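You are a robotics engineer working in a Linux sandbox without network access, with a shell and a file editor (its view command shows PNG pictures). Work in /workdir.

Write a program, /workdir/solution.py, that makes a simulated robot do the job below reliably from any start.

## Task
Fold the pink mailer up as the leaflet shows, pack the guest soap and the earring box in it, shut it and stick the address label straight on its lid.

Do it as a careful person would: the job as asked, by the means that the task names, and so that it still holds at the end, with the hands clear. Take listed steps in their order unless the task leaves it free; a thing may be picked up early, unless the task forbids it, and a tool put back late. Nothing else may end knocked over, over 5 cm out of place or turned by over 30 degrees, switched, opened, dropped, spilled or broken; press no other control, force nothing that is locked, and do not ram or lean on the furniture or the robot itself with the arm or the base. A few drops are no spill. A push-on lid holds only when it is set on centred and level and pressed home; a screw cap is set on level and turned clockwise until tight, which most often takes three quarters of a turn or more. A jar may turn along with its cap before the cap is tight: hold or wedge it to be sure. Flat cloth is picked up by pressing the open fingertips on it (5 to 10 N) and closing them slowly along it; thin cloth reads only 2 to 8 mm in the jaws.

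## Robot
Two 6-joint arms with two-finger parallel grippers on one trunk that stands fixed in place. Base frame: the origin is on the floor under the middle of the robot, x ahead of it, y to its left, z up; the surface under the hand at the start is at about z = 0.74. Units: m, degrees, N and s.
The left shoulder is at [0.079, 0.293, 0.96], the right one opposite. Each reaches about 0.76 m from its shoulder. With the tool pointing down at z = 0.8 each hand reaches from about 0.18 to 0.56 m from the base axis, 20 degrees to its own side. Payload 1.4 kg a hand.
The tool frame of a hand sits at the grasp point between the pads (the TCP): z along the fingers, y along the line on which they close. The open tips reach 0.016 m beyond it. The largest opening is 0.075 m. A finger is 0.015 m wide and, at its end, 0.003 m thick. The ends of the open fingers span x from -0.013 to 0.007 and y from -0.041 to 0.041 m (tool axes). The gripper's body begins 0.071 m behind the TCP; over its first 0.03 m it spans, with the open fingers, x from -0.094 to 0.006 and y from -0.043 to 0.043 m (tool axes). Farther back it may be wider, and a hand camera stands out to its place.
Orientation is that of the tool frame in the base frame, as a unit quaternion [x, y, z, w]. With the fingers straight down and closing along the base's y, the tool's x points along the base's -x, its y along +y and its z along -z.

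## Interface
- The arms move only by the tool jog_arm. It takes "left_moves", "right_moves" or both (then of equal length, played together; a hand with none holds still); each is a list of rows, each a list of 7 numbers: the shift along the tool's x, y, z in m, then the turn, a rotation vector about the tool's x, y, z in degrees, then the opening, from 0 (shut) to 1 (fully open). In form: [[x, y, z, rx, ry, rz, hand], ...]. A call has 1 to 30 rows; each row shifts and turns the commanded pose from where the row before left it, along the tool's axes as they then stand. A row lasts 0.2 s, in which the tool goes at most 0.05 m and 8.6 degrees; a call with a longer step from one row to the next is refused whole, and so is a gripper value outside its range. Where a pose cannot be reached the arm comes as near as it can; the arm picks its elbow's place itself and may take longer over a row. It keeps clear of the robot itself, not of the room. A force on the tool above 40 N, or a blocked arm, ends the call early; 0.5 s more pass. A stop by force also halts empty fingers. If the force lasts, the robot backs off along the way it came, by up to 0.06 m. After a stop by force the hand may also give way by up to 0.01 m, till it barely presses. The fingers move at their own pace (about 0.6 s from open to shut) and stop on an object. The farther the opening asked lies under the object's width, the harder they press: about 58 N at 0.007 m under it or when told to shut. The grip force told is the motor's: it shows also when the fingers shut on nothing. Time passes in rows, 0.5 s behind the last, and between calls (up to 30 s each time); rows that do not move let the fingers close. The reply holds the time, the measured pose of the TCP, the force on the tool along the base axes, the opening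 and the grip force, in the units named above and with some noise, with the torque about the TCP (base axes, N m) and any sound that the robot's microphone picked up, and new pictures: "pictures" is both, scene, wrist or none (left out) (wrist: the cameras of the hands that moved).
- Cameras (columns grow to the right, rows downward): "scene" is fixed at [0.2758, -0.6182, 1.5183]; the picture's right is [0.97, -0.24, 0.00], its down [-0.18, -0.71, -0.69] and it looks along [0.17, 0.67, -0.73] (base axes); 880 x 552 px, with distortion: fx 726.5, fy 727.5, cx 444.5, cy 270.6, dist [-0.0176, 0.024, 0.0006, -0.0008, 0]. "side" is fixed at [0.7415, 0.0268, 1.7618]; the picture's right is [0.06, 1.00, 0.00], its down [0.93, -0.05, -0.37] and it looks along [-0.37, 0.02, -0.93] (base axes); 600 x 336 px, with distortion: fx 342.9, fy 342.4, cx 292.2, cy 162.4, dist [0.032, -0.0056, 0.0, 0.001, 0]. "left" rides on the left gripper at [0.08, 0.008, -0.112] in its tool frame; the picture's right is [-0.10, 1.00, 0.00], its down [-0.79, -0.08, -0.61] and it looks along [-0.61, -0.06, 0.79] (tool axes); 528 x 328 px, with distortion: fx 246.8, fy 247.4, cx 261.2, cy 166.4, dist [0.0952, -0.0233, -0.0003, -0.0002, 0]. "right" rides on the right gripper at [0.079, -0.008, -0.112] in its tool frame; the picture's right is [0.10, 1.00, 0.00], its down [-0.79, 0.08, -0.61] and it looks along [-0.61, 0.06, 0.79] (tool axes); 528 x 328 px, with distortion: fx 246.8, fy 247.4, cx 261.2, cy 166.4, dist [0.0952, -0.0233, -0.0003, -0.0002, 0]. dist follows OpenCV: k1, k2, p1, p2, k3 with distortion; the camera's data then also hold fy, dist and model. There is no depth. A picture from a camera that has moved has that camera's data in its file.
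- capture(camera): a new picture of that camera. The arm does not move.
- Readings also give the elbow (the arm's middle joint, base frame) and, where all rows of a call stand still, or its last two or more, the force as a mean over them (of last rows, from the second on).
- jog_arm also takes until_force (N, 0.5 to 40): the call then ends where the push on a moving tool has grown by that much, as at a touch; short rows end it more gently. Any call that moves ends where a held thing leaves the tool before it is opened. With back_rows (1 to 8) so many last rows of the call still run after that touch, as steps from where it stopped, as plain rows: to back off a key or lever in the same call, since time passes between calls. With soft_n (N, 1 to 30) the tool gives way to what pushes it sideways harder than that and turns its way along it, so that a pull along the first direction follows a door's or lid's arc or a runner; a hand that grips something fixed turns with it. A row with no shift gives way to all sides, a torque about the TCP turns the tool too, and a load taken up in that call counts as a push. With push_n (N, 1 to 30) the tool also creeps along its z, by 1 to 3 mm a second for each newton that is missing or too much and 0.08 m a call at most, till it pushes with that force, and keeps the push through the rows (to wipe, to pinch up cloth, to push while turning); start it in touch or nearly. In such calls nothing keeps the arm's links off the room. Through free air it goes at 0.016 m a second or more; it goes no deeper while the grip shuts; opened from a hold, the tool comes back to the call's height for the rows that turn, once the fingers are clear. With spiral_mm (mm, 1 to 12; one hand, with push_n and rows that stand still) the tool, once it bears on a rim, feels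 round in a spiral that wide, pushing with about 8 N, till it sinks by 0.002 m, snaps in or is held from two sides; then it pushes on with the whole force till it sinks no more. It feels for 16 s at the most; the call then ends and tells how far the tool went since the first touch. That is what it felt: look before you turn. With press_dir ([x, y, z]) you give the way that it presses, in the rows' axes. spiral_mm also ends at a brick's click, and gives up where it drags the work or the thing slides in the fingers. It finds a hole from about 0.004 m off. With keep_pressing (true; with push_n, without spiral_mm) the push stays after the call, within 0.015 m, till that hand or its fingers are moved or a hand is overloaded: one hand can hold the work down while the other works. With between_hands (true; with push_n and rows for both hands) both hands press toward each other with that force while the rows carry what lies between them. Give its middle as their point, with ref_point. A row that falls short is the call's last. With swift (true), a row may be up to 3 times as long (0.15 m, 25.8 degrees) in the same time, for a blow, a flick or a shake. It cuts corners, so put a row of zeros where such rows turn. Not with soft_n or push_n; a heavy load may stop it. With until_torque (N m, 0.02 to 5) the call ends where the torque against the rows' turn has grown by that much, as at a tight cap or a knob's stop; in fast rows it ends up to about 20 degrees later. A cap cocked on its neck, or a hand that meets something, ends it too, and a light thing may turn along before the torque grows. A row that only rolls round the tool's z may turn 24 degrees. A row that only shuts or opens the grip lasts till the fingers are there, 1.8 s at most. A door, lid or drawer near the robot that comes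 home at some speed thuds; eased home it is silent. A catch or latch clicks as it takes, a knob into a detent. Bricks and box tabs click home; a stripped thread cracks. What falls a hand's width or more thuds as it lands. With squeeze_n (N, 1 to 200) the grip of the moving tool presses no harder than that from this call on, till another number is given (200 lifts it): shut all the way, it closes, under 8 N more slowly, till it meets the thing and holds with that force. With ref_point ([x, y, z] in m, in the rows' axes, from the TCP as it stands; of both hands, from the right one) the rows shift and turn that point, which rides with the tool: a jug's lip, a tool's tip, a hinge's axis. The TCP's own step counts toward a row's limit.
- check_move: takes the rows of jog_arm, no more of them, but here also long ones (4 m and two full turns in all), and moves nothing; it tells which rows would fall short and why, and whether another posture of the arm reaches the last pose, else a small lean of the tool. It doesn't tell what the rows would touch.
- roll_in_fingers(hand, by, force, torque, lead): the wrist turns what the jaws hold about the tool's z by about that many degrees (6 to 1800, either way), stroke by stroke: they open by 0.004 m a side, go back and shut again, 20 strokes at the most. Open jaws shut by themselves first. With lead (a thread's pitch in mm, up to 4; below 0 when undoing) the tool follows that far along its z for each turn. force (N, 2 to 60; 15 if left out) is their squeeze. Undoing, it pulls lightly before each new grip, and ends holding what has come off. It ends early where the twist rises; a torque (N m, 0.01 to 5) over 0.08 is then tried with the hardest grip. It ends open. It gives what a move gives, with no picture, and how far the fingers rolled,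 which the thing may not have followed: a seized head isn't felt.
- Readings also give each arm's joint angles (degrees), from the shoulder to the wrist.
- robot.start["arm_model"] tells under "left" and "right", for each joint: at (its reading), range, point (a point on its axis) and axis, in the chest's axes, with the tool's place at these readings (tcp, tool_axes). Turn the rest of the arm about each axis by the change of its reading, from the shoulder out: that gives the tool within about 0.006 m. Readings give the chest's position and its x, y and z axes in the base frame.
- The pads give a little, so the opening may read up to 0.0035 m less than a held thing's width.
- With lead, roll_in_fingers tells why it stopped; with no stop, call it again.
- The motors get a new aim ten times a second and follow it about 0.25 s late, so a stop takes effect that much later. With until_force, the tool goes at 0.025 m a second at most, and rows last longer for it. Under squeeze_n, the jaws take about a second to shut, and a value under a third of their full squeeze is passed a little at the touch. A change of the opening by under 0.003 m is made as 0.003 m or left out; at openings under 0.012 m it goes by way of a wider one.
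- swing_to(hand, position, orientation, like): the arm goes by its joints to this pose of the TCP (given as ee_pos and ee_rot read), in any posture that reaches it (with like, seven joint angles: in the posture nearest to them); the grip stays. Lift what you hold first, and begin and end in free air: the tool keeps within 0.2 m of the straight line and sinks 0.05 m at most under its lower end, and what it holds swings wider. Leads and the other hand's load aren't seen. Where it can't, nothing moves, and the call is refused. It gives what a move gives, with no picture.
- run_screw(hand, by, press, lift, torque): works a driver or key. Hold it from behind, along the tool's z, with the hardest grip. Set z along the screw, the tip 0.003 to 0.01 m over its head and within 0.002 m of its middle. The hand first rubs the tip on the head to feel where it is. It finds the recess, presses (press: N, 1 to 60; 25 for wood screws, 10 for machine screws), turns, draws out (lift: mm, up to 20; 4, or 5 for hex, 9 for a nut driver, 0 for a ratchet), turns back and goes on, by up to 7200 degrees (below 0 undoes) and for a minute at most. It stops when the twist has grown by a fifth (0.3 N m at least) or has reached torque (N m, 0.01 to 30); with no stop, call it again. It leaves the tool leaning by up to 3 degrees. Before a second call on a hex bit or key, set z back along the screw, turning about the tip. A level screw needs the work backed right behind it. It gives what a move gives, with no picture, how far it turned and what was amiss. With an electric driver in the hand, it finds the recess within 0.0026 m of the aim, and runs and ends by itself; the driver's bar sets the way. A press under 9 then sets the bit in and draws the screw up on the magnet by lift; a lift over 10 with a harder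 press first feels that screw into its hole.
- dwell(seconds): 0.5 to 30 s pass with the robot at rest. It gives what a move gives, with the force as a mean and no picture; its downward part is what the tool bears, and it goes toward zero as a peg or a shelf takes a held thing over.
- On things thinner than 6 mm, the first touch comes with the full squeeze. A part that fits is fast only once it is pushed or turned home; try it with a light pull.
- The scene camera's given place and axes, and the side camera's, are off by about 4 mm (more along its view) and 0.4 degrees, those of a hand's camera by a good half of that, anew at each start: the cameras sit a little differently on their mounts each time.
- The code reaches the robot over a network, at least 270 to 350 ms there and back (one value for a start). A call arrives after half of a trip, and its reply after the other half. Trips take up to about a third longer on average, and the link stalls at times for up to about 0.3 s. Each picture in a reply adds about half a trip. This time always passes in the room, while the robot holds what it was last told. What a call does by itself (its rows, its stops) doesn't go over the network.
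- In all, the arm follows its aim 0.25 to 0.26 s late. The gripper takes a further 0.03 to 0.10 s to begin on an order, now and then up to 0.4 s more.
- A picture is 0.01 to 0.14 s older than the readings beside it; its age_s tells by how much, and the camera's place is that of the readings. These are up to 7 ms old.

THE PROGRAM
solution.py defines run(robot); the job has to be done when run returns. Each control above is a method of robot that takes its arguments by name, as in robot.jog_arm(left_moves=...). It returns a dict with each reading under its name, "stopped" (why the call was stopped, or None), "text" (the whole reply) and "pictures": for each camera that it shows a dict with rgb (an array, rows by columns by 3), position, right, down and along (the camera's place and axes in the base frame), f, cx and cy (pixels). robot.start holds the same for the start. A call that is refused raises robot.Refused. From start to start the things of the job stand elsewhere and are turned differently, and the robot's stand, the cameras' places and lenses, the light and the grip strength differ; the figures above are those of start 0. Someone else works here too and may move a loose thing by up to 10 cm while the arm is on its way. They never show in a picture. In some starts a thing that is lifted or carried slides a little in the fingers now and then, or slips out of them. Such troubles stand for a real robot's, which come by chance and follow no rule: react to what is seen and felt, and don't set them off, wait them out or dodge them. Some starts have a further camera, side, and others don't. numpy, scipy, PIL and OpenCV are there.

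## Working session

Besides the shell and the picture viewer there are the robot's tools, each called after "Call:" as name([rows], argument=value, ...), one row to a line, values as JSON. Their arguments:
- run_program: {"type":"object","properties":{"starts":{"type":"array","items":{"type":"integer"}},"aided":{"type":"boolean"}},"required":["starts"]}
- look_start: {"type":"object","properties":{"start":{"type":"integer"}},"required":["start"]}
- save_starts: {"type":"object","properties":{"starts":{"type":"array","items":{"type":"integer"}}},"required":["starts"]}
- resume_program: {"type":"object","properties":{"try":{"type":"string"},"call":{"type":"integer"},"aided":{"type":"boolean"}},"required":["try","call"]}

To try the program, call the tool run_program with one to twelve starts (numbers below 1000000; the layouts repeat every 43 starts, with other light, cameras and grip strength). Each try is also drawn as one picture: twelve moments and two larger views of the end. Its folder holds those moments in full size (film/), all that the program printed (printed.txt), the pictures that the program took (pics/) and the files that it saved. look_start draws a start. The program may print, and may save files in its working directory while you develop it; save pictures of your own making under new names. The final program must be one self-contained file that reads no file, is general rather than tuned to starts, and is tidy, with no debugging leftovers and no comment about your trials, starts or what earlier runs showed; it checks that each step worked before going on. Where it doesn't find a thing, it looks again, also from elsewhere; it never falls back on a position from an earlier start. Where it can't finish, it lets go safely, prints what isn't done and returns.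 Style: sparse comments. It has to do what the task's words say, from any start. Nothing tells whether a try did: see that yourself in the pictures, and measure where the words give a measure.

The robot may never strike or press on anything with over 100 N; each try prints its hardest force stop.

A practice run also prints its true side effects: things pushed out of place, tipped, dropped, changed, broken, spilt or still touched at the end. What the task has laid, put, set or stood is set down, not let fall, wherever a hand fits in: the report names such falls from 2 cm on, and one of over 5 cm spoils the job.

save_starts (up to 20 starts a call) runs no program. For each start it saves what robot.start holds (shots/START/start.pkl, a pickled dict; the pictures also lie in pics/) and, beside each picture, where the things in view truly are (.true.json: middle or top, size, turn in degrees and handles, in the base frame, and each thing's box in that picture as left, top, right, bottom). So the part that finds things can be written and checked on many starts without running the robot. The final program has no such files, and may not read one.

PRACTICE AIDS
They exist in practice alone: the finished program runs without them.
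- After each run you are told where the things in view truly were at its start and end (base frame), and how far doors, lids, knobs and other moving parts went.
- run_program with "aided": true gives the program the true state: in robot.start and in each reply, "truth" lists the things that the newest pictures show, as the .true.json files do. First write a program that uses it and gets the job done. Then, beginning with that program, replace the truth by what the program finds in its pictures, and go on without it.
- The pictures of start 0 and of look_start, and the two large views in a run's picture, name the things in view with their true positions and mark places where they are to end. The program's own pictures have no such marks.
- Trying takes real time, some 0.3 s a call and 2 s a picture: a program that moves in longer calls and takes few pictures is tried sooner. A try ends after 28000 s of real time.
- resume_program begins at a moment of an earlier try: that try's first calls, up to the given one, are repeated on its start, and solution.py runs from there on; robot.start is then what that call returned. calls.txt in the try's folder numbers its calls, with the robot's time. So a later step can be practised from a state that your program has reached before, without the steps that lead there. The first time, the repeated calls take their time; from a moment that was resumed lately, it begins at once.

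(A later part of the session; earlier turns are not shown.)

```bash
cd /workdir; sed -n 1,480p dev/job.py
```

```text
from core import *

FEEDER, LID = 75.0, 64.0
PACK_LEAN = 32
# Width between the jaws, length and height; and places in the mailer.
SIZES = {"guest soap": (45, 70, 18), "earring box": (50, 50, 18), "label": (90, 66, 0)}
PACKING = {"guest soap": (-33, 8, 0), "earring box": (31, 8, 0)}
LID_FLAPS = ("tuck", "left wing", "right wing")


def dotted(*corners):
    return panel_rim(list(corners), 15, 0)[:, 0]


# Places on the flat blank for the fingertips that slide it.
PADS = [vec(s * x, y, CARD) for s in (-1, 1) for x, y in ((190, 0), (113, -78), (108, 165), (50, -82), (45, 238), (113, 78))]
LABEL_PLACE = pose(20 * X)
BOX_RIM = dotted(*rectangle(95, 53))

# For each part of the work: where the blank or a low part of a hand comes, the least x that leaves
# the hands room before the robot's base, and the mailer's turn.
CREASING = np.r_[OUTLINE[::3, 0], dotted((135, -120), (280, -110), (297, -20), (285, 40), (205, 115), (135, 128))], 345, 0
ROLLING = dotted((135, -160), (262, -160), (262, -15), (245, 25), (222, 54), (135, 54)), 390, 0
CLOSING = dotted((93, -52), (240, 30), (235, 70), (200, 88), (93, 88)), 395, -5


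class Stroke:
    """Rows for one hand, laid out in the mailer's frame as the path of one fingertip."""

    def __init__(self, rig, hand, R, side=(0, 0, 0), gap=0.0, frame=None):
        self.rig, self.hand, self.frame = rig, hand, frame
        self.finger = np.sign(np.round(R[:, 1] @ side, 3))
        self.p, self.R, self.gap, self.force = None, R, gap, np.zeros(3)
        self.path, self.gaps, self.forces = [], [], []
        self.floor, self.moment = rig.floor[hand], np.zeros(3)

    @property
    def M(self):
        return self.rig.M if self.frame is None else self.frame

    def tip(self, R, gap):
        return vec(np.clip(-1 - 30 * R[2, 0], -5, 4.5), self.finger * gap / 2, 16)

    def pose(self, p, R, gap):
        return placed(self.M, p + self.floor * Z, R, self.tip(R, gap))

    def add(self, rows):
        self.path += rows
        self.gaps += [self.gap] * len(rows)
        self.forces += [self.force] * len(rows)
        return self

    def arrive(self, p, height=90, step=25.0):
        gap, self.gap, self.p = self.gap, self.rig.gap[self.hand], np.asarray(p, float)
        self.add(self.rig.rise(self.hand, TABLE + height, step))
        self.gap = gap
        start = self.path[-1] if self.path else None
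        return self.add(self.rig.cross(self.hand, self.pose(p, self.R, gap), TABLE + height, step, start))

    def to(self, p=None, R=None, gap=None, force=(0, 0, 0), step=12.0, rows=1, moment=(0, 0, 0)):
        p = self.p if p is None else np.asarray(p, float)
        R, gap = self.R if R is None else R, self.gap if gap is None else gap
        p0, R0, gap0, force0, moment0, turn = self.p, self.R, self.gap, self.force, self.moment, rotvec(R @ self.R.T)
        sizes = np.linalg.norm(p - p0) / step, np.linalg.norm(turn) / 7, abs(gap - gap0) / 20, rows
        arm = self.rig.arms[self.hand]
        bend = arm.joints_for(self.pose(p, R, gap)) - arm.joints_for(self.pose(p0, R0, gap0))
        count = int(np.ceil(max(*sizes, abs(bend[:4]).max() / max(4, step / 3)) - 1e-6))
        for s in np.arange(1, count + 1) / count:
            self.p, self.R = p0 + s * (p - p0), rot(s * turn) @ R0
            self.gap, self.force = gap0 + s * (gap - gap0), force0 + s * (force - force0)
            self.moment, axes = moment0 + s * (moment - moment0), self.M[:3, :3]
            T = self.rig.command(self.hand, self.pose(self.p, self.R, self.gap),
                                 axes @ self.force, self.tip(self.R, self.gap), axes @ self.moment)
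            self.add(self.rig.line(self.hand, [T], 45, 8.4, self.path[-1] if self.path else None))
        return self

    def reached(self):
        return at(inv(self.M) @ self.rig.tool(self.hand), self.tip(self.R, self.gap)) - self.floor * Z

    def touched(self, height):
        """Takes heights from here on from the surface that the fingertip presses on."""
        error = self.reached()[2] - height
        self.floor, self.p = self.floor + error, self.p - error * Z
        sunk = 0.19 * (-self.force[2] - 10)
        self.rig.floor[self.hand] = np.clip((self.rig.floor[self.hand] + self.floor + sunk) / 2, -6, 6)

    def stay(self):
        """Goes on from where the fingertip now is."""
        self.p = self.reached() * (1, 1, 0) + self.p * Z

    def rebase(self, turned=False):
        self.R = self.M[:3, :3].T @ self.rig.tool(self.hand)[:3, :3] if turned else self.R
        self.p = self.reached()
        return self

    def by(self, d, **how):
        return self.to(self.p + d, **how)

    def wait(self, rows):
        return self.to(force=self.force, rows=rows, moment=self.moment)


class Crease:
    """A crease of the flat blank, and the upright plane in which its flap is folded."""

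    def __init__(self, origin, inward, length):
        self.origin, self.inward, self.length = vec(*origin, 0), inward, length

    def point(self, u, z):
        return self.origin + u * self.inward + z * Z

    def along(self, angle):
        return Z * sin(angle) - self.inward * cos(angle)

    def arc(self, angle, radius):
        return self.origin + Z * CARD / 2 + radius * self.along(angle)

    def tilted(self, R, tilt):
        return rot(np.cross(self.inward, Z) * tilt) @ R


def upright(body, lean):
    return facing(leaning((body, lean)), body)


def label_tab(R):
    """Where on the label's free edge a hand with these axes pinches it: at the corner toward its own bulk."""
    return vec(-32 * np.sign(R[0, 2] + 0.8 * R[0, 0]), -22, 0) + 3 * unit(R[:, 2] * (1, 1, 0))


def label_way(R, height):
    """The fingertips at the label's edge, drawn back from it, and lifted clear."""
    p, back = label_tab(R) + (height - 10 * R[2, 2]) * Z, -unit(R[:, 2] * (1, 1, 0))
    return p, p + 32 * back, p + 45 * back + 40 * Z, p + 45 * Z


def side_creases(*hands):
    return [f"{hand} {name}" for hand in hands for name in ("wall", "top", "inner")]


def turned_like(P, like, name):
    """Of a block's poses that look the same, the one nearest to like."""
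    turn = wrap(yaw_of(P) - yaw_of(like), 90 if SIZES[name][0] == SIZES[name][1] else 180)
    return flat_pose(*P[:2, 3], yaw_of(like) + turn)


def on_lid(lid, x, y=196):
    return at(panel_poses({"back": 90, "lid": lid})["lid"], (x, y, 0))


class Job(Rig):
    def __init__(self, robot):
        super().__init__(robot)
        self.angles = dict.fromkeys(NAMES, 0.0)
        self.loose, self.locked, self.things = set(), set(), {}
        self.M = self.work = self.feeder = self.leaflet = self.edge = None
        self.laid = False

    def find_blank(self):
        view = self.view("scene")
        grid = table_grid((430, 0), 400, 8, CARD)
        _, M = match_blank(view, grid, range(0, 360, 6))
        T, _, _ = view.fit(inv(view.T) @ M, OUTLINE, (12, 7, 4, 3), [30] * 3 + [2] * 3)
        M = view.T @ T
        ray = M[:3, 3] - view.T[:3, 3]
        self.M = flat_pose(*(M[:3, 3] + ray * (TABLE - M[2, 3]) / ray[2] / 2)[:2], yaw_of(M))
        self.balance("scene", self.M)

    def sight(self, calibration, hand, rough):
        """Adds a hand's picture of the flat blank and of its own fingers to the calibration."""
        view = self.view(hand)
        given = view.T
        calibration.add_fingers(hand, view, self.reading(hand))
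        view.T, M = self.camera(hand, view), self.M
        if rough:
            grid = table_grid(M[:2, 3], 330, 5, CARD)
            _, M = match_blank(view, grid, yaw_of(M) + np.arange(-12, 13, 3))
        reaches = (22, 14, 8, 5, 3, 3) if rough else (12, 7, 4, 3)
        T, info, good = view.fit(inv(view.T) @ M, OUTLINE, reaches, [25] * 3 + [5] * 3)
        if good.sum() > 40:
            calibration.add(hand, self.joints(hand), given, T, info)
        return good.sum() > 40

    def calibrate(self):
        """Returns whether both hands saw the blank well, and in one place."""
        calibration, seen = Calibration(self.arms), dict.fromkeys(HANDS, 0)
        calibration.new_place(self.M, (7, 7, 0.6))
        centre = flat_pose(np.clip(self.M[0, 3], 380, 500), np.clip(self.M[1, 3], -70, 70), -90)
        for k, (p, lean, body) in enumerate((
                ((170, -40, 170), [], (-0.8, 0.6)),
                ((175, 40, 110), [(-X, 15)], (-1, -0.4)),
                ((120, -110, 110), [(-X, 30)], (0, 1)),
                ((175, -20, 100), [(Y, 30)], (-1, 0.1)))):
            paths = {}
            for h, s in SIDE.items():
                flip = vec(s, 1, 1)
                R = facing(leaning(*lean) * flip, vec(*body, 0) * flip)
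                paths[h] = self.cross(h, self.eased(h, placed(centre, p * flip, R)), TABLE + 100)
            self.play(paths, dict.fromkeys(HANDS, OPEN), rest=1, pictures="wrist")
            for h in HANDS:
                seen[h] += self.sight(calibration, h, rough=not seen[h])
            self.M = calibration.solve()
            for h in HANDS:
                if seen[h] and h not in self.tints:
                    self.balance(h, self.M)
        return min(seen.values()) > 2 and np.mean(calibration.misfit) < 40

    def track(self, sights, unsure, starts=()):
        tracker = Tracker(sights, self.M, self.angles, self.loose)
        if starts:
            tracker.search(starts)
        return tracker.follow(unsure), tracker

    def locate(self, *unsure, free=False):
        """Brings the mailer's place and angles up to date. The creases named may stand at any angle."""
        self.loose |= set(unsure)
        sights = lambda: [Sight(self.look(hand), (1, 0.3) if free else (2, 0.8)) for hand in HANDS]
        fits = [self.track(sights(), unsure)]
        best = lambda: max(fits, key=lambda fit: fit[0])
        if best()[0] < 0.58:
            self.reply["pictures"] = {}
            fits += [self.track(sights(), unsure, starts) for starts in ((), [self.M])]
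        if best()[0] < 0.58 and free:
            starts = [self.M @ pose(R=rot(Z * turn)) for turn in (0, 45, -45, 110, -110, 180)]
            fits += [self.track(sights(), NAMES), self.track(sights() + [Sight(self.look("scene"), (5, 0.5))], unsure, starts)]
        self.share, tracker = best()
        if self.share > (0.35 if free else 0.48):
            self.M, self.angles = tracker.M, dict(zip(NAMES, tracker.angles))
            self.loose |= {name for name, leeway in zip(NAMES, tracker.leeway) if leeway > 2}
        elif free:
            raise Trouble("the mailer is not to be seen")

    def watch(self, *strokes, unsure=(), **options):
        self.run(*strokes, pictures="wrist", **options)
        self.locate(*unsure)

    def rock(self, up):
        """Expects the base to rock up on the back crease, as when the back wall is pinned, or to lie flat."""
        bend = self.angles["base"] + self.angles["back"]
        self.angles.update(base=bend * up, back=bend * (not up))

    def run(self, *strokes, **options):
        paths = {s.hand: s.path for s in strokes}
        gaps = {s.hand: [self.gap[s.hand]] + s.gaps for s in strokes}
        for s in strokes:
            s.path, s.gaps, s.forces = [], [], []
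        return self.play(paths, gaps, **options)

    def pin(self, hand, p, force=9, height=100, lean=25, tilt=8, heading=0, above=14, down=True):
        """Shut fingers, leaning away from the other hand, that press on the card."""
        inward = -SIDE[hand] * X
        R = facing(leaning((inward, lean), (Y, tilt)), inward * cos(heading) + Y * sin(heading))
        p = vec(*p, CARD)[:3]
        high = pose(Z * above) @ placed(self.M, p, R)
        R = self.M[:3, :3].T @ self.eased(hand, high)[:3, :3]
        stroke = Stroke(self, hand, R).arrive(p + (above - CARD) * Z, height)
        return stroke.to(p, step=6).to(force=-Z * force, rows=2) if down else stroke

    def aside(self, hand):
        """Takes a hand, with shut fingers, to where it is out of the way and sees the whole mailer."""
        s, square = SIDE[hand], flat_pose(*self.M[:2, 3], -90)
        if self.angles["back"] > 60:
            p, R = (s * 185, -72, 195), upright(-s * X, 30)
        else:
            p, R = (s * 205, -40, 165), upright(vec(-s * cos(25), sin(25), 0), 22)
        R = square[:3, :3].T @ self.eased(hand, placed(square, p, R))[:3, :3]
        stroke = Stroke(self, hand, R, gap=self.gap[hand], frame=square).arrive(p, 120)
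        stroke.gap = 0
        return stroke.wait(1 + int(self.gap[hand] / 40))

    def retreat(self):
        holding = {hand: self.width(hand) + 22 for hand in HANDS if self.gap[hand] < self.width(hand) - 1.5}
        if holding:
            self.play({}, holding, rest=2, squeeze_n=200)
        for tries_left in (2, 1, 0):
            try:
                self.run(*(self.aside(hand) for hand in HANDS), pictures="wrist", squeeze_n=200)
                break
            except Blocked:
                if not tries_left:
                    raise
        for hand in HANDS:
            drift = offset(inv(self.aim[hand]) @ self.reading(hand))
            if np.linalg.norm(drift[:3]) > 9 or np.linalg.norm(drift[3:]) > 3:
                self.aim[hand] = self.reading(hand)
                self.adrift.add(hand)
        self.settle()

    def clear(self, *unsure):
        self.retreat()
        self.locate(*unsure, *self.loose & {"base", "back"}, free=True)

    def stance(self, hand, crease, body, lean, *keys):
        """Tool axes for work on a crease: leaning along it no more than it takes to reach the keys (u, z, tilt)."""
        for lean in range(lean, 40, 3):
            R = upright(body, lean)
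            if self.reaches(hand, *(placed(self.M, crease.point(u, z), crease.tilted(R, tilt)) for u, z, tilt in keys)):
                return R
        raise Unreachable("a flap is out of reach")

    def catch(self, hand, crease, R, pin, push=6):
        """Sets one fingertip on the table and lets it slide up against a flat flap's cut edge."""
        length = crease.length
        stroke = Stroke(self, hand, crease.tilted(R, 4), -crease.inward, OPEN)
        stroke.arrive(crease.point(-length - 6, 10), 70).to(crease.point(-length - 6, -2), force=-7 * Z, step=5)
        self.run(stroke.wait(1))
        stroke.touched(0)
        stroke.to(crease.point(-length, 0), force=push * crease.inward - 7 * Z, rows=2)
        stroke.to(force=push * crease.inward - Z, rows=5)
        self.brace(pin, stroke)
        return stroke

    def brace(self, pin, stroke, share=0.6):
        """Lets the pinning hand lean against the stroke's push, row by row."""
        for force in stroke.forces[len(pin.path):]:
            pin.to(force=pin.force * Z - share * force * (1, 1, 0), rows=1, step=200)

    def chase(self, stroke, pin, most, within=6):
        """Pushes harder while the fingertip, measured from the pinning one, lags behind its goal."""
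        for _ in range(3):
            lag = (stroke.p - stroke.reached() - pin.p + pin.reached()) * (1, 1, 0)
            force = stroke.force + 0.25 * lag
            if np.linalg.norm(lag) < within or np.linalg.norm(stroke.force[:2]) > most - 0.5:
                return
            force[:2] *= min(1, most / np.linalg.norm(force[:2]))
            self.brace(pin, stroke.to(force=force, rows=2).wait(1), 0.8)
            self.run(stroke, pin)

    def carry(self, stroke, pin, crease, R, keys):
        """Takes a flap through the keys: angle, radius less its length, tilt, opening, thrust along it, push across it."""
        for angle, short, tilt, gap, thrust, push in keys:
            force = push * crease.along(angle + 90) - thrust * crease.along(angle)
            stroke.to(crease.arc(angle, crease.length - short) - Z, crease.tilted(R, tilt), gap, force, step=18)
        self.brace(pin, stroke)

    def let_up(self, stroke, pin, crease, start=155):
        for angle in range(start, 60, -20):
            stroke.to(crease.arc(angle, crease.length - 8), step=20)
        stroke.to(crease.arc(70, crease.length + 25), step=20)
        self.brace(pin, stroke)
        self.run(stroke, pin)

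    def fold_back_ear(self, hand, thrust=10):
        s = SIDE[hand]
        crease = Crease((s * 90, 76), -s * X, 49)
        R = self.stance(hand, crease, Y, 3, (30, 50, 0), (60, 5, 20))
        pin = self.pin(OTHER[hand], (-s * 46, 82), 20, lean=30)
        self.watch(pin, self.aside(hand))
        pin.stay()
        pin.touched(CARD)
        if self.angles[hand + " back ear"] < 12:
            stroke = self.catch(hand, crease, R, pin)
            self.carry(stroke, pin, crease, R, [(angle, 0, 4, OPEN, share * thrust, 1)
                                                for angle, share in ((8, 0.8), (20, 1), (35, 1), (50, 0.8))])
            self.carry(stroke, pin, crease, R, ((68, 0, 6, 55, 5, 2), (88, 4, 12, 35, 3, 2)))
        else:
            stroke = Stroke(self, hand, crease.tilted(R, 20), -crease.inward, 35).arrive(crease.point(-58, 4), 70)
            self.carry(stroke, pin, crease, R, [(angle, short, 20, 35, 0, 1) for angle, short in ((4, 4), (20, 7), (45, 10), (68, 10), (88, 10))])
        self.run(stroke, pin)
        self.carry(stroke, pin, crease, R, [(angle, 10, 20, 25, 0, push) for angle, push in ((108, 2), (130, 3), (150, 3), (171, 7))])
        self.run(stroke, pin)
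        self.angles[hand + " back ear"] = 90
        self.let_up(stroke, pin, crease)

    def crease_back(self, hand):
        """Bends the back wall up once, so that the base rocks off the table when that wall is pressed down."""
        stroke, lean = self.take_back_ear(hand, 0, (34, 31), 0)
        self.haul(self.work, stroke)
        turn = 62 - lean
        self.turn_back(stroke, turn)
        self.run(stroke)
        self.turn_back(stroke, -0.55 * turn, 3)
        self.angles.update(base=18, back=0)
        self.run(stroke.to(gap=36).wait(1).by(vec(0, -15, 55), step=25))

    def scoop(self, hand, crease, R, u, z, tilt=29):
        """Slides one open finger down past a raised edge at (u, z) and in under it."""
        slope = sin(tilt) / cos(tilt)
        stroke = Stroke(self, hand, crease.tilted(R, tilt), -crease.inward, OPEN)
        stroke.arrive(crease.point(u - 12 - 10 * slope, z + 10), 125)
        stroke.to(crease.point(u - 9 + (z - 8) * slope, 8), step=15)
        return stroke.to(crease.point(u + 3 + (z - 8) * slope, 8))

    def fold_front(self, hand):
        """Gets a finger under the front wall while the base is rocked up, then folds the wall right over."""
        s = SIDE[hand]
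        crease, R = Crease((s * 40, -51.5), Y, 60.5), upright(-s * X, 26)
        on_base = lambda: self.pin(OTHER[hand], (-s * 30, 21), 22, 50, lean=33, tilt=-4, heading=35, above=26)
        raised = self.angles["front"] > 25
        pin = on_base() if raised else self.pin(OTHER[hand], (-s * 25, 84), 12, lean=32, tilt=-4, heading=30, above=28)
        self.rock(not raised)
        self.watch(pin, self.aside(hand))
        pin.stay()
        _, y, z = at(self.in_panel("front"), (0, -112, 0))
        stroke = self.scoop(hand, crease, R, y + 51.5, min(z, 60))
        self.run(stroke)
        if not raised:
            pin = on_base()
            self.rock(False)
            self.angles["front"] = 12
            self.watch(pin, unsure=["front"])
            pin.stay()
        self.carry(stroke, pin, crease, R, (
            (34, 16, 28, OPEN, 0, 4), (56, 14, 28, 65, 0, 5), (76, 14, 24, 50, 0, 6),
            (94, 13, 21, 38, 0, 6), (112, 13, 21, 30, 0, 6)))
        self.run(stroke, pin)
        self.chase(stroke, pin, 10)
        self.angles["front"] = 95
        self.locate("front")
        if self.angles["front"] < 70:
            raise Trouble("the front wall did not come up")
        pin.stay()
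        self.carry(stroke, pin, crease, R, [(angle, 10, 21, 25, 0, push) for angle, push in ((134, 7), (148, 10), (158, 18))])
        self.run(stroke.wait(1), pin.to(force=-19 * Z, rows=2))
        self.run(stroke.to(crease.arc(164, 52), force=-21 * Z, rows=3).wait(2))
        self.reply = self.robot.dwell(seconds=7)
        self.angles.update({"front": 87, "left front ear": -44, "right front ear": -44})
        self.let_up(stroke, pin, crease, 135)

    def crease_side(self, hand):
        """Gets a finger under the end of a side flap while the base is rocked up, and bends the flap up."""
        s = SIDE[hand]
        self.rock(True)
        self.watch(self.pin(OTHER[hand], (-s * 30, 84), 14, 110, lean=18, tilt=-3, heading=10, above=30), self.aside(hand))
        base, flap = self.in_panel("base"), Crease((s * 93.3, -30), -s * X, 128)
        _, y, z = at(base, flap.origin)
        crease = Crease((s * 93.3, y), -s * X, 128)
        R = self.stance(hand, crease, Y, 3, (-130, 8, 29))
        stroke = self.scoop(hand, crease, R, -128, z + 128 * sin(self.angles[hand + " wall"]))
        for angle, radius in ((2, 112), (14, 110), (28, 110), (42, 110), (55, 110), (67, 110), (78, 110)):
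            stroke.to(at(base, flap.arc(angle, radius)), force=1.5 * flap.along(angle + 90), step=22)
        self.run(stroke)
        self.angles[hand + " wall"] = 34
        self.run(stroke.to(at(base, flap.arc(56, 116)), step=25).to(at(base, flap.arc(46, 160)), step=22))

    def fold_front_ear(self, hand):
        s = SIDE[hand]
        if self.angles[OTHER[hand] + " front ear"] > 45:
            pin = self.pin(OTHER[hand], (-s * 48, 20), 17, lean=27, above=22)
        else:
            # The fingers' taper keeps the wall from leaning in, where its ear would catch on the side flap.
            pin = self.pin(OTHER[hand], (-s * 55, -12), 0, lean=32, tilt=0, above=22, down=False)
            pin.to((-s * 55, -34, 12), step=8).to((-s * 55, -34, CARD)).to(force=-17 * Z, rows=2)
        self.rock(False)
        self.watch(pin, self.aside(hand))
        lean = max(0.0, 58 * cos(self.angles["front"]))
        key = lambda x, y, z, tilt, gap: ((s * x, y, z), rot(X * tilt) @ upright(-s * X, 28), gap)
        way = [key(120, -97 - lean, 17, 12, 0), key(128, -78, 16, 14, 0), key(134, -56, 16, 18, 0), key(130, -36, 17, 18, 0),
               key(118, -22, 22, 14, 42 + lean), key(97, -16, 26, 6, 42 + lean / 2), key(75, -22, 28, 0, 35),
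               key(62, -34, 28, 0, 22)]
        stroke = Stroke(self, hand, way[0][1], Y).arrive(way[0][0])
        for k in way[1:]:
            stroke.to(*k)
        self.run(stroke.to(*key(58, -48, 28, 0, 4)).wait(1))
        self.angles[hand + " front ear"] = 92
        for p, R, gap in way[:3:-1]:
            stroke.to(p, R, gap + 3, step=18)
        self.run(stroke.by(Z * 65, step=30))

    def take_back_ear(self, hand, angle, spot, lean):
        """Pinches a back ear at a spot (along the wall, off the wall) while the back wall stands at that angle."""
        p = at(panel_poses({"back": angle})["back"], (SIDE[hand] * 88.5, 51.5 + spot[0], spot[1]))
        while lean < 20 and not self.reaches(hand, *(placed(M, p + 40 * Z, upright(Y, lean)) for M in (self.M, self.work))):
            lean += 2
        stroke = Stroke(self, hand, upright(Y, lean), gap=36).arrive(p, 115)
        self.run(stroke.to(gap=0).wait(1), squeeze_n=200)
        return stroke, lean

    def astray(self, goal, shift, turn):
        d = inv(self.M) @ goal
        return np.linalg.norm(d[:2, 3]) > shift or abs(yaw_of(d)) > turn

    def haul(self, goal, *strokes):
        """Slides the mailer to the goal by what the strokes' fingers hold."""
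        for _ in range(2):
            if self.astray(goal, 10, 3):
                T = inv(self.M) @ goal
                for stroke in strokes:
                    stroke.to(at(T, stroke.p), T[:3, :3] @ stroke.R, force=-2 * Z, step=14).wait(1)
                self.M = goal
```

```bash
cd /workdir; sed -n 480,860p dev/job.py
```

```text
                self.M = goal
                self.watch(*strokes)
                for stroke in strokes:
                    stroke.rebase(True)

    def square(self):
        hand = "right" if self.angles["right back ear"] > 70 else "left"
        stroke, _ = self.take_back_ear(hand, self.angles["back"], (34, 31), 0)
        self.haul(self.work, stroke)
        self.run(stroke.to(gap=36).wait(1).by(vec(0, -10, 55), step=25))

    def turn_back(self, stroke, by, steps=10, force=3):
        T = about(vec(0, 51.5, CARD / 2), X * by / steps)
        for _ in range(steps):
            stroke.to(at(T, stroke.p), T[:3, :3] @ stroke.R, force=-force * Z)

    def trim_back(self, stroke):
        """Leaves the lid leaning back a little, so that its wings stay clear of the side flaps."""
        for _ in range(4):
            lack = 87 - self.angles["back"] - max(self.angles["lid"], 0) / 2
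            if abs(lack) < 1.7:
                return
            self.turn_back(stroke, np.clip(1.2 * lack, -8, 15), 2, 14)
            self.angles["back"] += np.clip(lack, -6, 12)
            self.watch(stroke.wait(1))

    def raise_back(self, hand):
        """Turns the back wall up by its ears, hand over hand; this hand ends holding it down."""
        angle = self.angles["back"] * (self.angles["back"] > 28)
        first, lean = self.take_back_ear(OTHER[hand], angle, (34, 31), 0)
        if not angle:
            self.haul(self.work, first)
        turn = max(0, 56 - lean - angle)
        self.turn_back(first, turn)
        self.angles.update(base=0, back=angle + turn)
        self.watch(first, unsure=["back"])
        second, _ = self.take_back_ear(hand, self.angles["back"], (38, 27), 4)
        self.haul(self.place_for(*ROLLING), first.rebase(True), second)
        self.run(first.to(gap=36).wait(1).by(vec(0, -12, 50), step=25))
        self.turn_back(second, 91 - self.angles["back"])
        self.angles["back"] = 86
        self.watch(second.to(force=-14 * Z, rows=2), self.aside(OTHER[hand]), unsure=["back", "lid"])
        if self.angles["back"] < 84:
            self.turn_back(second, min(20, 93 - self.angles["back"]))
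            self.angles["back"] = 86
        self.watch(second.to(force=-16 * Z, rows=2).wait(1))
        return second

    def trim_front(self, hand):
        """Nudges the front wall upright, so that its ears leave room for the side walls' tops."""
        s = SIDE[hand]
        for force in (1.5, 3, 5):
            stroke = Stroke(self, hand, rot(X * 24) @ upright(-s * X, 25)).arrive((s * 40, -78, 46), 80)
            self.run(stroke.to((s * 40, -53, 46), force=force * Y, step=7).wait(2))
            self.watch(stroke.to((s * 40, -80, 52), step=10).by(vec(s * 40, 0, 50), step=25))
            if self.angles["front"] > 86:
                return

    def roll_side(self, hand):
        """Scoops a side flap up and turns its inner wall over the ears, down into the box."""
        s = SIDE[hand]
        crease, R = Crease((s * 93.3, 18), -s * X, 61), upright(Y, 48)
        low, self.clicks = np.clip(self.angles[hand + " wall"] - 9, 4, 40), 0
        stroke = Stroke(self, hand, crease.tilted(R, 42), crease.inward).arrive(crease.arc(low, 146), 125)
        self.run(stroke.to(crease.arc(low, 112)))
        for angle, radius, gap in ((25, 110, 0), (40, 110, 0), (54, 108, 10), (68, 103, 30), (82, 98, 50), (94, 95, 62)):
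            if angle > low:
                stroke.to(crease.arc(angle, radius), gap=gap, step=16)
        self.run(stroke.to(crease.point(24, 92), gap=70).to(crease.point(40, 78), crease.tilted(R, 40), 70))
        for u, z, tilt, gap in ((50, 57, 24, 63), (49, 36, 10, 56), (40, 25, 2, 46), (29, 22, 0, 35)):
            stroke.to(crease.point(u, z), crease.tilted(R, tilt), gap)
        self.run(stroke, squeeze_n=200)
        self.angles.update(zip(side_creases(hand), (89, 84, 94)))
        self.watch(stroke.to(crease.point(21, 21) - 4 * Y, upright(Y, 44), 25, rows=2).wait(1), unsure=[hand + " wall"])
        if self.angles[hand + " wall"] < 72 and not self.clicks:
            raise Trouble("a side wall did not come up")
        stroke.p, stroke.finger = stroke.p + s * X * stroke.gap / 2, 0
        return stroke

    def side_bend(self, hand):
        return sum(self.angles[name] for name in side_creases(hand))

    def astride_side(self, hand):
        """Sets the fingers astride a side, rolling it first unless it already hangs in the box."""
        if self.angles[hand + " wall"] < 60 or self.side_bend(hand) < 215:
            return self.roll_side(hand)
        s, self.clicks = SIDE[hand], 0
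        stroke = Stroke(self, hand, upright(Y, 44), gap=62).arrive((s * 90, 0, 85), 125)
        self.run(stroke.to((s * 90, 14, 45)).to((s * 88, 14, 21), gap=25).wait(1))
        return stroke

    def shut_on_side(self, stroke, squeeze, force=4):
        stroke.gap = 0
        stroke.to(stroke.p * (0, 1, 1) + SIDE[stroke.hand] * 90 * X).wait(2)
        self.run(stroke.to(force=-force * Z, rows=2).wait(2), squeeze_n=squeeze)
        return self.clicks

    def stroke_side(self, stroke, squeeze, roll):
        """Strokes down with a light pinch, which draws the inner wall along till its tab clicks home."""
        s = SIDE[stroke.hand]
        self.run(stroke.to(rows=2).wait(2), squeeze_n=squeeze)
        R = rot(-s * roll * Y) @ stroke.R
        for force in (1.1 * squeeze, 1.1 * squeeze + 5):
            stroke.by(-5 * Z, R=R, force=-force * Z, moment=-s * Y * 0.04 * squeeze * (roll > 0), rows=4)
            self.run(stroke.wait(1))
        stroke.rebase(True).R = rot(s * roll * Y) @ stroke.R
        self.run(stroke.to(force=-10 * Z, rows=2).wait(2), squeeze_n=200)
        return self.clicks

    def open_on_side(self, stroke, height):
        stroke.to(rows=1).to(gap=21).wait(2).to((SIDE[stroke.hand] * 87, 14, height), upright(Y, 44), step=8)
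        self.run(stroke.wait(1))

    def lock_side(self, stroke):
        """Pinches the two walls of a side together, in several ways, till the tab clicks into its slot."""
        locked = self.shut_on_side(stroke, 200, 10) or stroke.hand in self.locked or self.stroke_side(stroke, 10, 0)
        for squeeze, roll in ((14, 7), (10, 0)):
            if not locked:
                self.open_on_side(stroke, 32)
                self.shut_on_side(stroke, squeeze)
                locked = self.stroke_side(stroke, squeeze, roll)
        if locked:
            self.locked.add(stroke.hand)

    def let_go(self, stroke, gap=30):
        stroke.to(rows=1).to(gap=gap).wait(1)
        self.run(stroke.by(vec(0, -16, 75), step=25))

    def first_side(self):
        hold = self.raise_back("right")
        self.trim_front("left")
        self.trim_back(hold.rebase(True))
        stroke = self.roll_side("left")
        self.turn_back(hold, np.clip(91 - self.angles["back"], 1, 8), 2, 16)
        self.run(hold.wait(1))
        self.lock_side(stroke)
        self.let_go(hold)
        return stroke

    def build_walls(self):
        hand = max(HANDS, key=self.side_bend)
        if self.side_bend(hand) < 215 or self.angles["back"] < 78:
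            first = self.first_side()
        else:
            first = self.astride_side(hand)
            self.lock_side(first)
        self.locate()
        second = self.astride_side(OTHER[first.hand])
        self.lock_side(second)
        if first.hand not in self.locked:
            self.clicks = 0
            self.open_on_side(first, 21)
            self.lock_side(first)
        self.locate()
        if len(self.locked) == 2:
            self.haul(self.place_for(*CLOSING), first.rebase(True), second.rebase(True))
        self.let_go(first, 24)
        self.let_go(second, 24)

    def walled(self):
        return all(self.angles[hand + " wall"] > 82 and (hand in self.locked or self.side_bend(hand) > 264) for hand in HANDS)

    def in_panel(self, name):
        return panel_poses(self.angles)[name]

    def lid_axes(self, hand, lean):
        """Tool axes that close across the standing lid, with the fingers leaning in from the hand's side."""
        s = SIDE[hand]
        return self.in_panel("lid")[:3, :3] @ facing(vec(-s * sin(lean), -cos(lean), 0), vec(-s, 1, 0))

    def hold_lid(self, hand):
        """Pinches the standing lid from the side. Returns the stroke and its way out."""
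        s, F, wing = SIDE[hand], self.in_panel("lid"), self.angles[hand + " wing"]
        if wing > 40:
            return self.fold_wing(hand, None)
        bulge = 45 * sin(max(wing, 0))
        way = [(at(F, (s * x, y, 1.5 + share * bulge / 2)), self.lid_axes(hand, lean), 44 + share * bulge)
               for x, y, lean, share in ((152, 200, 48, 1), (108, 168, 52, 1), (64, 154, 68, 0))]
        stroke = Stroke(self, hand, way[0][1], gap=way[0][2]).arrive(way[0][0], 140)
        stroke.to(*way[1], step=20).to(*way[2], step=20)
        self.watch(stroke.to(gap=0).wait(1), squeeze_n=200)
        return stroke, [(None, None, 40), *way[1::-1]]

    def sweep_flap(self, hand, holder, hinge, out, lean, push, radius, reach):
        """One finger sweeps a flap of the standing lid round its crease. Returns the stroke and its keys."""
        F = self.in_panel("lid")
        along = lambda angle: F[:3, :3] @ (out * cos(angle) + Z * sin(angle))

        def key(angle, more, gap):
            R = rot(X * np.interp(angle, (-12, 70), (18, 0))) @ self.lid_axes(hand, np.interp(angle, (75, 140), (50, lean)))
            return at(F, (*hinge, CARD / 2)) + (radius + more) * along(angle), R, gap

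        def run(share):
            if holder:
                self.brace(holder, stroke, share)
            self.run(stroke, *[holder] * bool(holder))

        p, R, _ = key(-24, 76 - radius, 0)
        stroke = Stroke(self, hand, R, F[:3, 2]).arrive(p, 110).to(*key(-36, 8, 0), step=18)
        for angle, more, gap, share in ((-12, 0, 0, 0.3), (8, -1, 18, 0.6), (30, 0, 34, 0.9), (51, reach, 50, 1)):
            stroke.to(*key(angle, more, gap), force=share * push * along(90))
        if push > 4:
            stroke.wait(1)
            run(0.8)
            self.chase(stroke, holder, 11)
        ahead = stroke.force
        for angle, more, gap, share in ((72, reach / 2, 56, 0.8), (92, 1, 58, 0.5), (110, 1, 56, 0.2), (self.SWEEP, 1, 48, 0)):
            stroke.to(*key(angle, more, gap), force=share * ahead - push * (1 - share) * along(0))
        run(0.8)
        return stroke, key

    def leave(self, stroke, way):
        for key in way:
            stroke.to(*key, step=18)
        self.run(stroke)
        self.angles[stroke.hand + " wing"] = min(self.angles[stroke.hand + " wing"], 93)

    def fold_tuck(self):
        holder, way_out = self.hold_lid("left")
        stroke, key = self.sweep_flap("right", holder, (30, 212.1), Y, 55, 5.5 if self.angles["tuck"] < 12 else 3.5, 36, 8)
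        self.angles["tuck"] = 62
        self.run(stroke.to(*key(105, 0, 46)).to(*key(70, 6, 52), step=18).to(*key(28, 46, 52), step=18), holder.to(rows=2))
        self.leave(holder, way_out)

    def fold_wing(self, hand, holder):
        """Sweeps a wing over and pinches it flat to the lid. Returns the stroke and its way out."""
        s = SIDE[hand]
        for push in (1.2, 3):
            stroke, key = self.sweep_flap(hand, holder, (s * 82.1, 156), s * X, 70, push, 32, 1)
            stroke.to(*key(150, 0, 24)).gap = 0
            self.run(stroke.to(*key(175, 0, 0), rows=2).wait(2), *[holder.to(rows=2)] if holder else [], squeeze_n=200)
            way_out = [key(*k) for k in ((140, 0, 32), (105, 4, 46), (70, 10, 52), (28, 50, 52))]
            if self.width(hand) > 4.2:
                self.angles[hand + " wing"] = 175
                self.loose.discard(hand + " wing")
                return stroke, way_out
            self.leave(stroke, way_out)
        raise Trouble("a wing did not fold")

    def fold_wings(self):
        hands = [hand for hand in HANDS[::-1] if self.angles[hand + " wing"] < 78]
        holder, way_out = self.hold_lid(OTHER[hands[0]])
        for hand in hands:
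            folder = self.fold_wing(hand, holder)
            self.leave(holder, way_out)
            holder, way_out = folder
            self.locate()
        self.leave(holder, way_out)

    def shut_lid(self, hand):
        """Pinches lid and tuck flap together, steers the flap in behind the front wall and presses the lid home."""
        s, R = SIDE[hand], upright(-SIDE[hand] * X, 30)

        def astride(lid, gap, tuck=114):
            tilt = rot(X * max(0, lid - 32))
            return at(panel_poses({"back": 90, "lid": lid, "tuck": tuck})["tuck"], (s * 50, 252, 0)) + tilt[:, 1] * gap / 2, tilt @ R

        thrust = lambda lid: 3.5 * vec(0, sin(lid), -cos(lid))
        lid = self.lid_angle()
        p, axes = astride(lid, 52)
        stroke = Stroke(self, hand, axes, gap=52).arrive(p + 48 * Z, 200)
        self.run(stroke.to(p, step=10).wait(1))
        for angle in np.arange(lid, max(lid, 30) + 1, 6):
            stroke.to(*astride(angle, 52, np.interp(angle, (0, 14, 30), (122, 124, 118))), force=thrust(angle))
        self.run(stroke.wait(1))
        stroke.gap = 0
        self.run(stroke.wait(4), squeeze_n=9)
        for angle in (36, 42, 48, 53, 58, 62, 66):
            stroke.to(*astride(angle, 40), force=thrust(angle), step=9)
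        self.run(stroke.wait(1))
        self.angles.update(lid=62, tuck=114)
        self.locate("lid")
        lid = np.clip(self.angles["lid"], 52, 72)
        press = self.pin(OTHER[hand], on_lid(lid, -s * 52, 190), 0, 130, lean=33, tilt=0, above=20, down=False)
        for angle in np.linspace(lid, 76, 3):
            press.to(on_lid(angle, -s * 52, 190), force=-4 * Z, step=6)
        self.run(press.wait(1), stroke.to(rows=len(press.path) + 2))
        stroke.rebase(True).gap = self.width(hand)
        self.run(stroke.to(gap=stroke.gap + 14, rows=2).wait(1).by(-45 * stroke.R[:, 2], step=15), squeeze_n=200)
        for angle in (80, 84, 87):
            press.to(on_lid(angle, -s * 52, 190), force=-6 * Z, step=5)
        self.run(press.wait(1))
        self.angles.update(lid=84, tuck=96)
        self.press_lid(press)

    def press_lid(self, *pins):
        """Presses a lid whose flaps are in home along its front edge, with both hands."""
        lid = min(90, self.lid_angle())
        busy = [pin.hand for pin in pins]
        pins += tuple(self.pin(hand, on_lid(lid, 52 * s), 0, 130, lean=33, tilt=0, above=22, down=False)
                      for hand, s in SIDE.items() if hand not in busy)
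        self.run(*pins)
        for pin in pins:
            for angle in np.linspace(lid, 90, 4):
                pin.to(on_lid(angle, 52 * SIDE[pin.hand]), force=-5 * Z, step=8)
        self.run(*(pin.wait(1) for pin in pins))
        for pin in pins:
            pin.rebase().to(force=-17 * Z, rows=4).wait(2)
        self.run(*pins)
        self.reply = self.robot.dwell(seconds=self.DWELL)
        self.angles.update(lid=89, tuck=92)
        self.run(*(pin.to(rows=2).by(15 * Z, step=5).by(40 * Z, step=20) for pin in pins))

    def lid_angle(self):
        return self.angles["lid"] + self.angles["back"] - 90

    def tucked(self):
        return self.lid_angle() > 62 and at(self.in_panel("tuck"), (0, 267, 0))[1] > -58

    def close_lid(self):
        return self.press_lid() if self.tucked() else self.shut_lid("left")

    def grips(self, name, leans, skews=(0,)):
        """Frames on a thing (the jaws close along X) and leans with which the left hand reaches it."""
        width, length, _ = SIZES[name]
        others = [P[:3, 3] for other, P in self.things.items() if other != name]
        for skew, lean in itertools.product(skews, leans):
            frames = [self.things[name] @ pose(R=rot(Z * (turn + skew))) for turn in range(0, 360, 90 if width == length else 180)]
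            crowding = lambda F: sum(max(0, 50 - np.linalg.norm(at(F, (x, 4, 0)) - p)) for p in others for x in (-42, 42))
            for F in sorted(frames, key=lambda F: abs(wrap(yaw_of(F) + 120)) + 8 * crowding(F)):
                if self.reaches("left", *(placed(F, (0, 4, z), upright(Y, lean)) for z in (6, 60)), room=10):
                    yield F, lean

    def take(self, name, leans, skews=(0,)):
        """Picks a thing up a little. Returns the stroke and the hand's lean."""
        score = 0
        for _ in range(4):
            F, lean = next(self.grips(name, leans, skews), (None, None))
            if F is None:
                raise Unreachable(f"the {name} is out of reach")
            stroke = Stroke(self, "left", upright(Y, lean), gap=OPEN, frame=F).arrive((0, 4, 42), 42 if score > 0.5 else 100)
            self.run(stroke.wait(1), pictures="wrist", squeeze_n=200)
            before = self.things[name]
            score, P = find_block([self.look("left")], name, SIZES[name], 0, before[:2, 3], 110)
            self.things[name] = turned_like(P if score > 0.5 else self.seek(name, [], before), before, name)
            if score > 0.5 and np.linalg.norm((inv(before) @ self.things[name])[:2, 3]) < 9:
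                break
        else:
            raise Trouble(f"the {name} does not stay put")
        stroke.frame = self.things[name] @ inv(before) @ F
        self.run(stroke.to((0, 4, 30)).to((0, 4, 6)).wait(1))
        stroke.gap = 0
        self.run(stroke.wait(6), squeeze_n=13)
        self.check_hold(name, self.run(stroke.by(Z * 30).wait(1)))
        return stroke, lean

    def holds(self, name):
        return self.gap["left"] < 10 and abs(self.width("left") - SIZES[name][0] - 2) < 8

    def check_hold(self, name, kept):
        if not kept or not self.holds(name):
            raise Trouble(f"the {name} is not in the fingers")

    def put(self, name, stroke, height):
        self.check_hold(name, self.run(stroke.to((0, 4, height + 16), step=14).to((0, 4, height + 6), force=-2 * Z, step=5).wait(1)))
        self.things[name] = stroke.M
        self.run(stroke.rebase().to(rows=1).to(gap=self.width("left") + 10, rows=1).wait(3))

    def in_the_way(self, P, way):
        shapes = [np.array(panel[3], np.float32) for panel in PANELS.values()]
        points = [tuple(at(inv(M), P[:3, 3])[:2]) for M in way]
        return max(cv2.pointPolygonTest(shape, p, True) for shape in shapes for p in points) > -62

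    def park(self, name, way):
        """Sets a thing down where the blank will not touch it and where it can be taken for packing."""
        others = [P[:3, 3] for other, P in self.things.items() if other != name]
        spots = [flat_pose(x, y, 0) for y in (330, 365, 400, 435, 470) for x in (390, 440, 490, 540)]
        spot = min(spots, key=lambda P: 100 * self.in_the_way(P, way) + sum(max(0, 105 - np.linalg.norm(P[:3, 3] - p)) for p in others))
        stroke, lean = self.take(name, (10, 20, 0, 30, -12, 40, -24, 50), (0, 15, -15, 30, -30))
        for F in (spot @ pose(R=rot(Z * yaw)) for yaw in (-110, -90, -135, -70, -160, -45)):
            if self.reaches("left", *(placed(F, (0, 4, z), upright(Y, a)) for z in (6, 60) for a in (lean, PACK_LEAN)), room=10):
                break
        else:
            F = stroke.M
        stroke = Stroke(self, "left", stroke.R, frame=F).arrive((0, 4, 36), 36)
        self.put(name, stroke, 0)
        self.run(stroke.by(Z * 45, step=23), squeeze_n=200)

    def pack(self, name):
        if self.inside(name):
            return self.shift_back(name)
```

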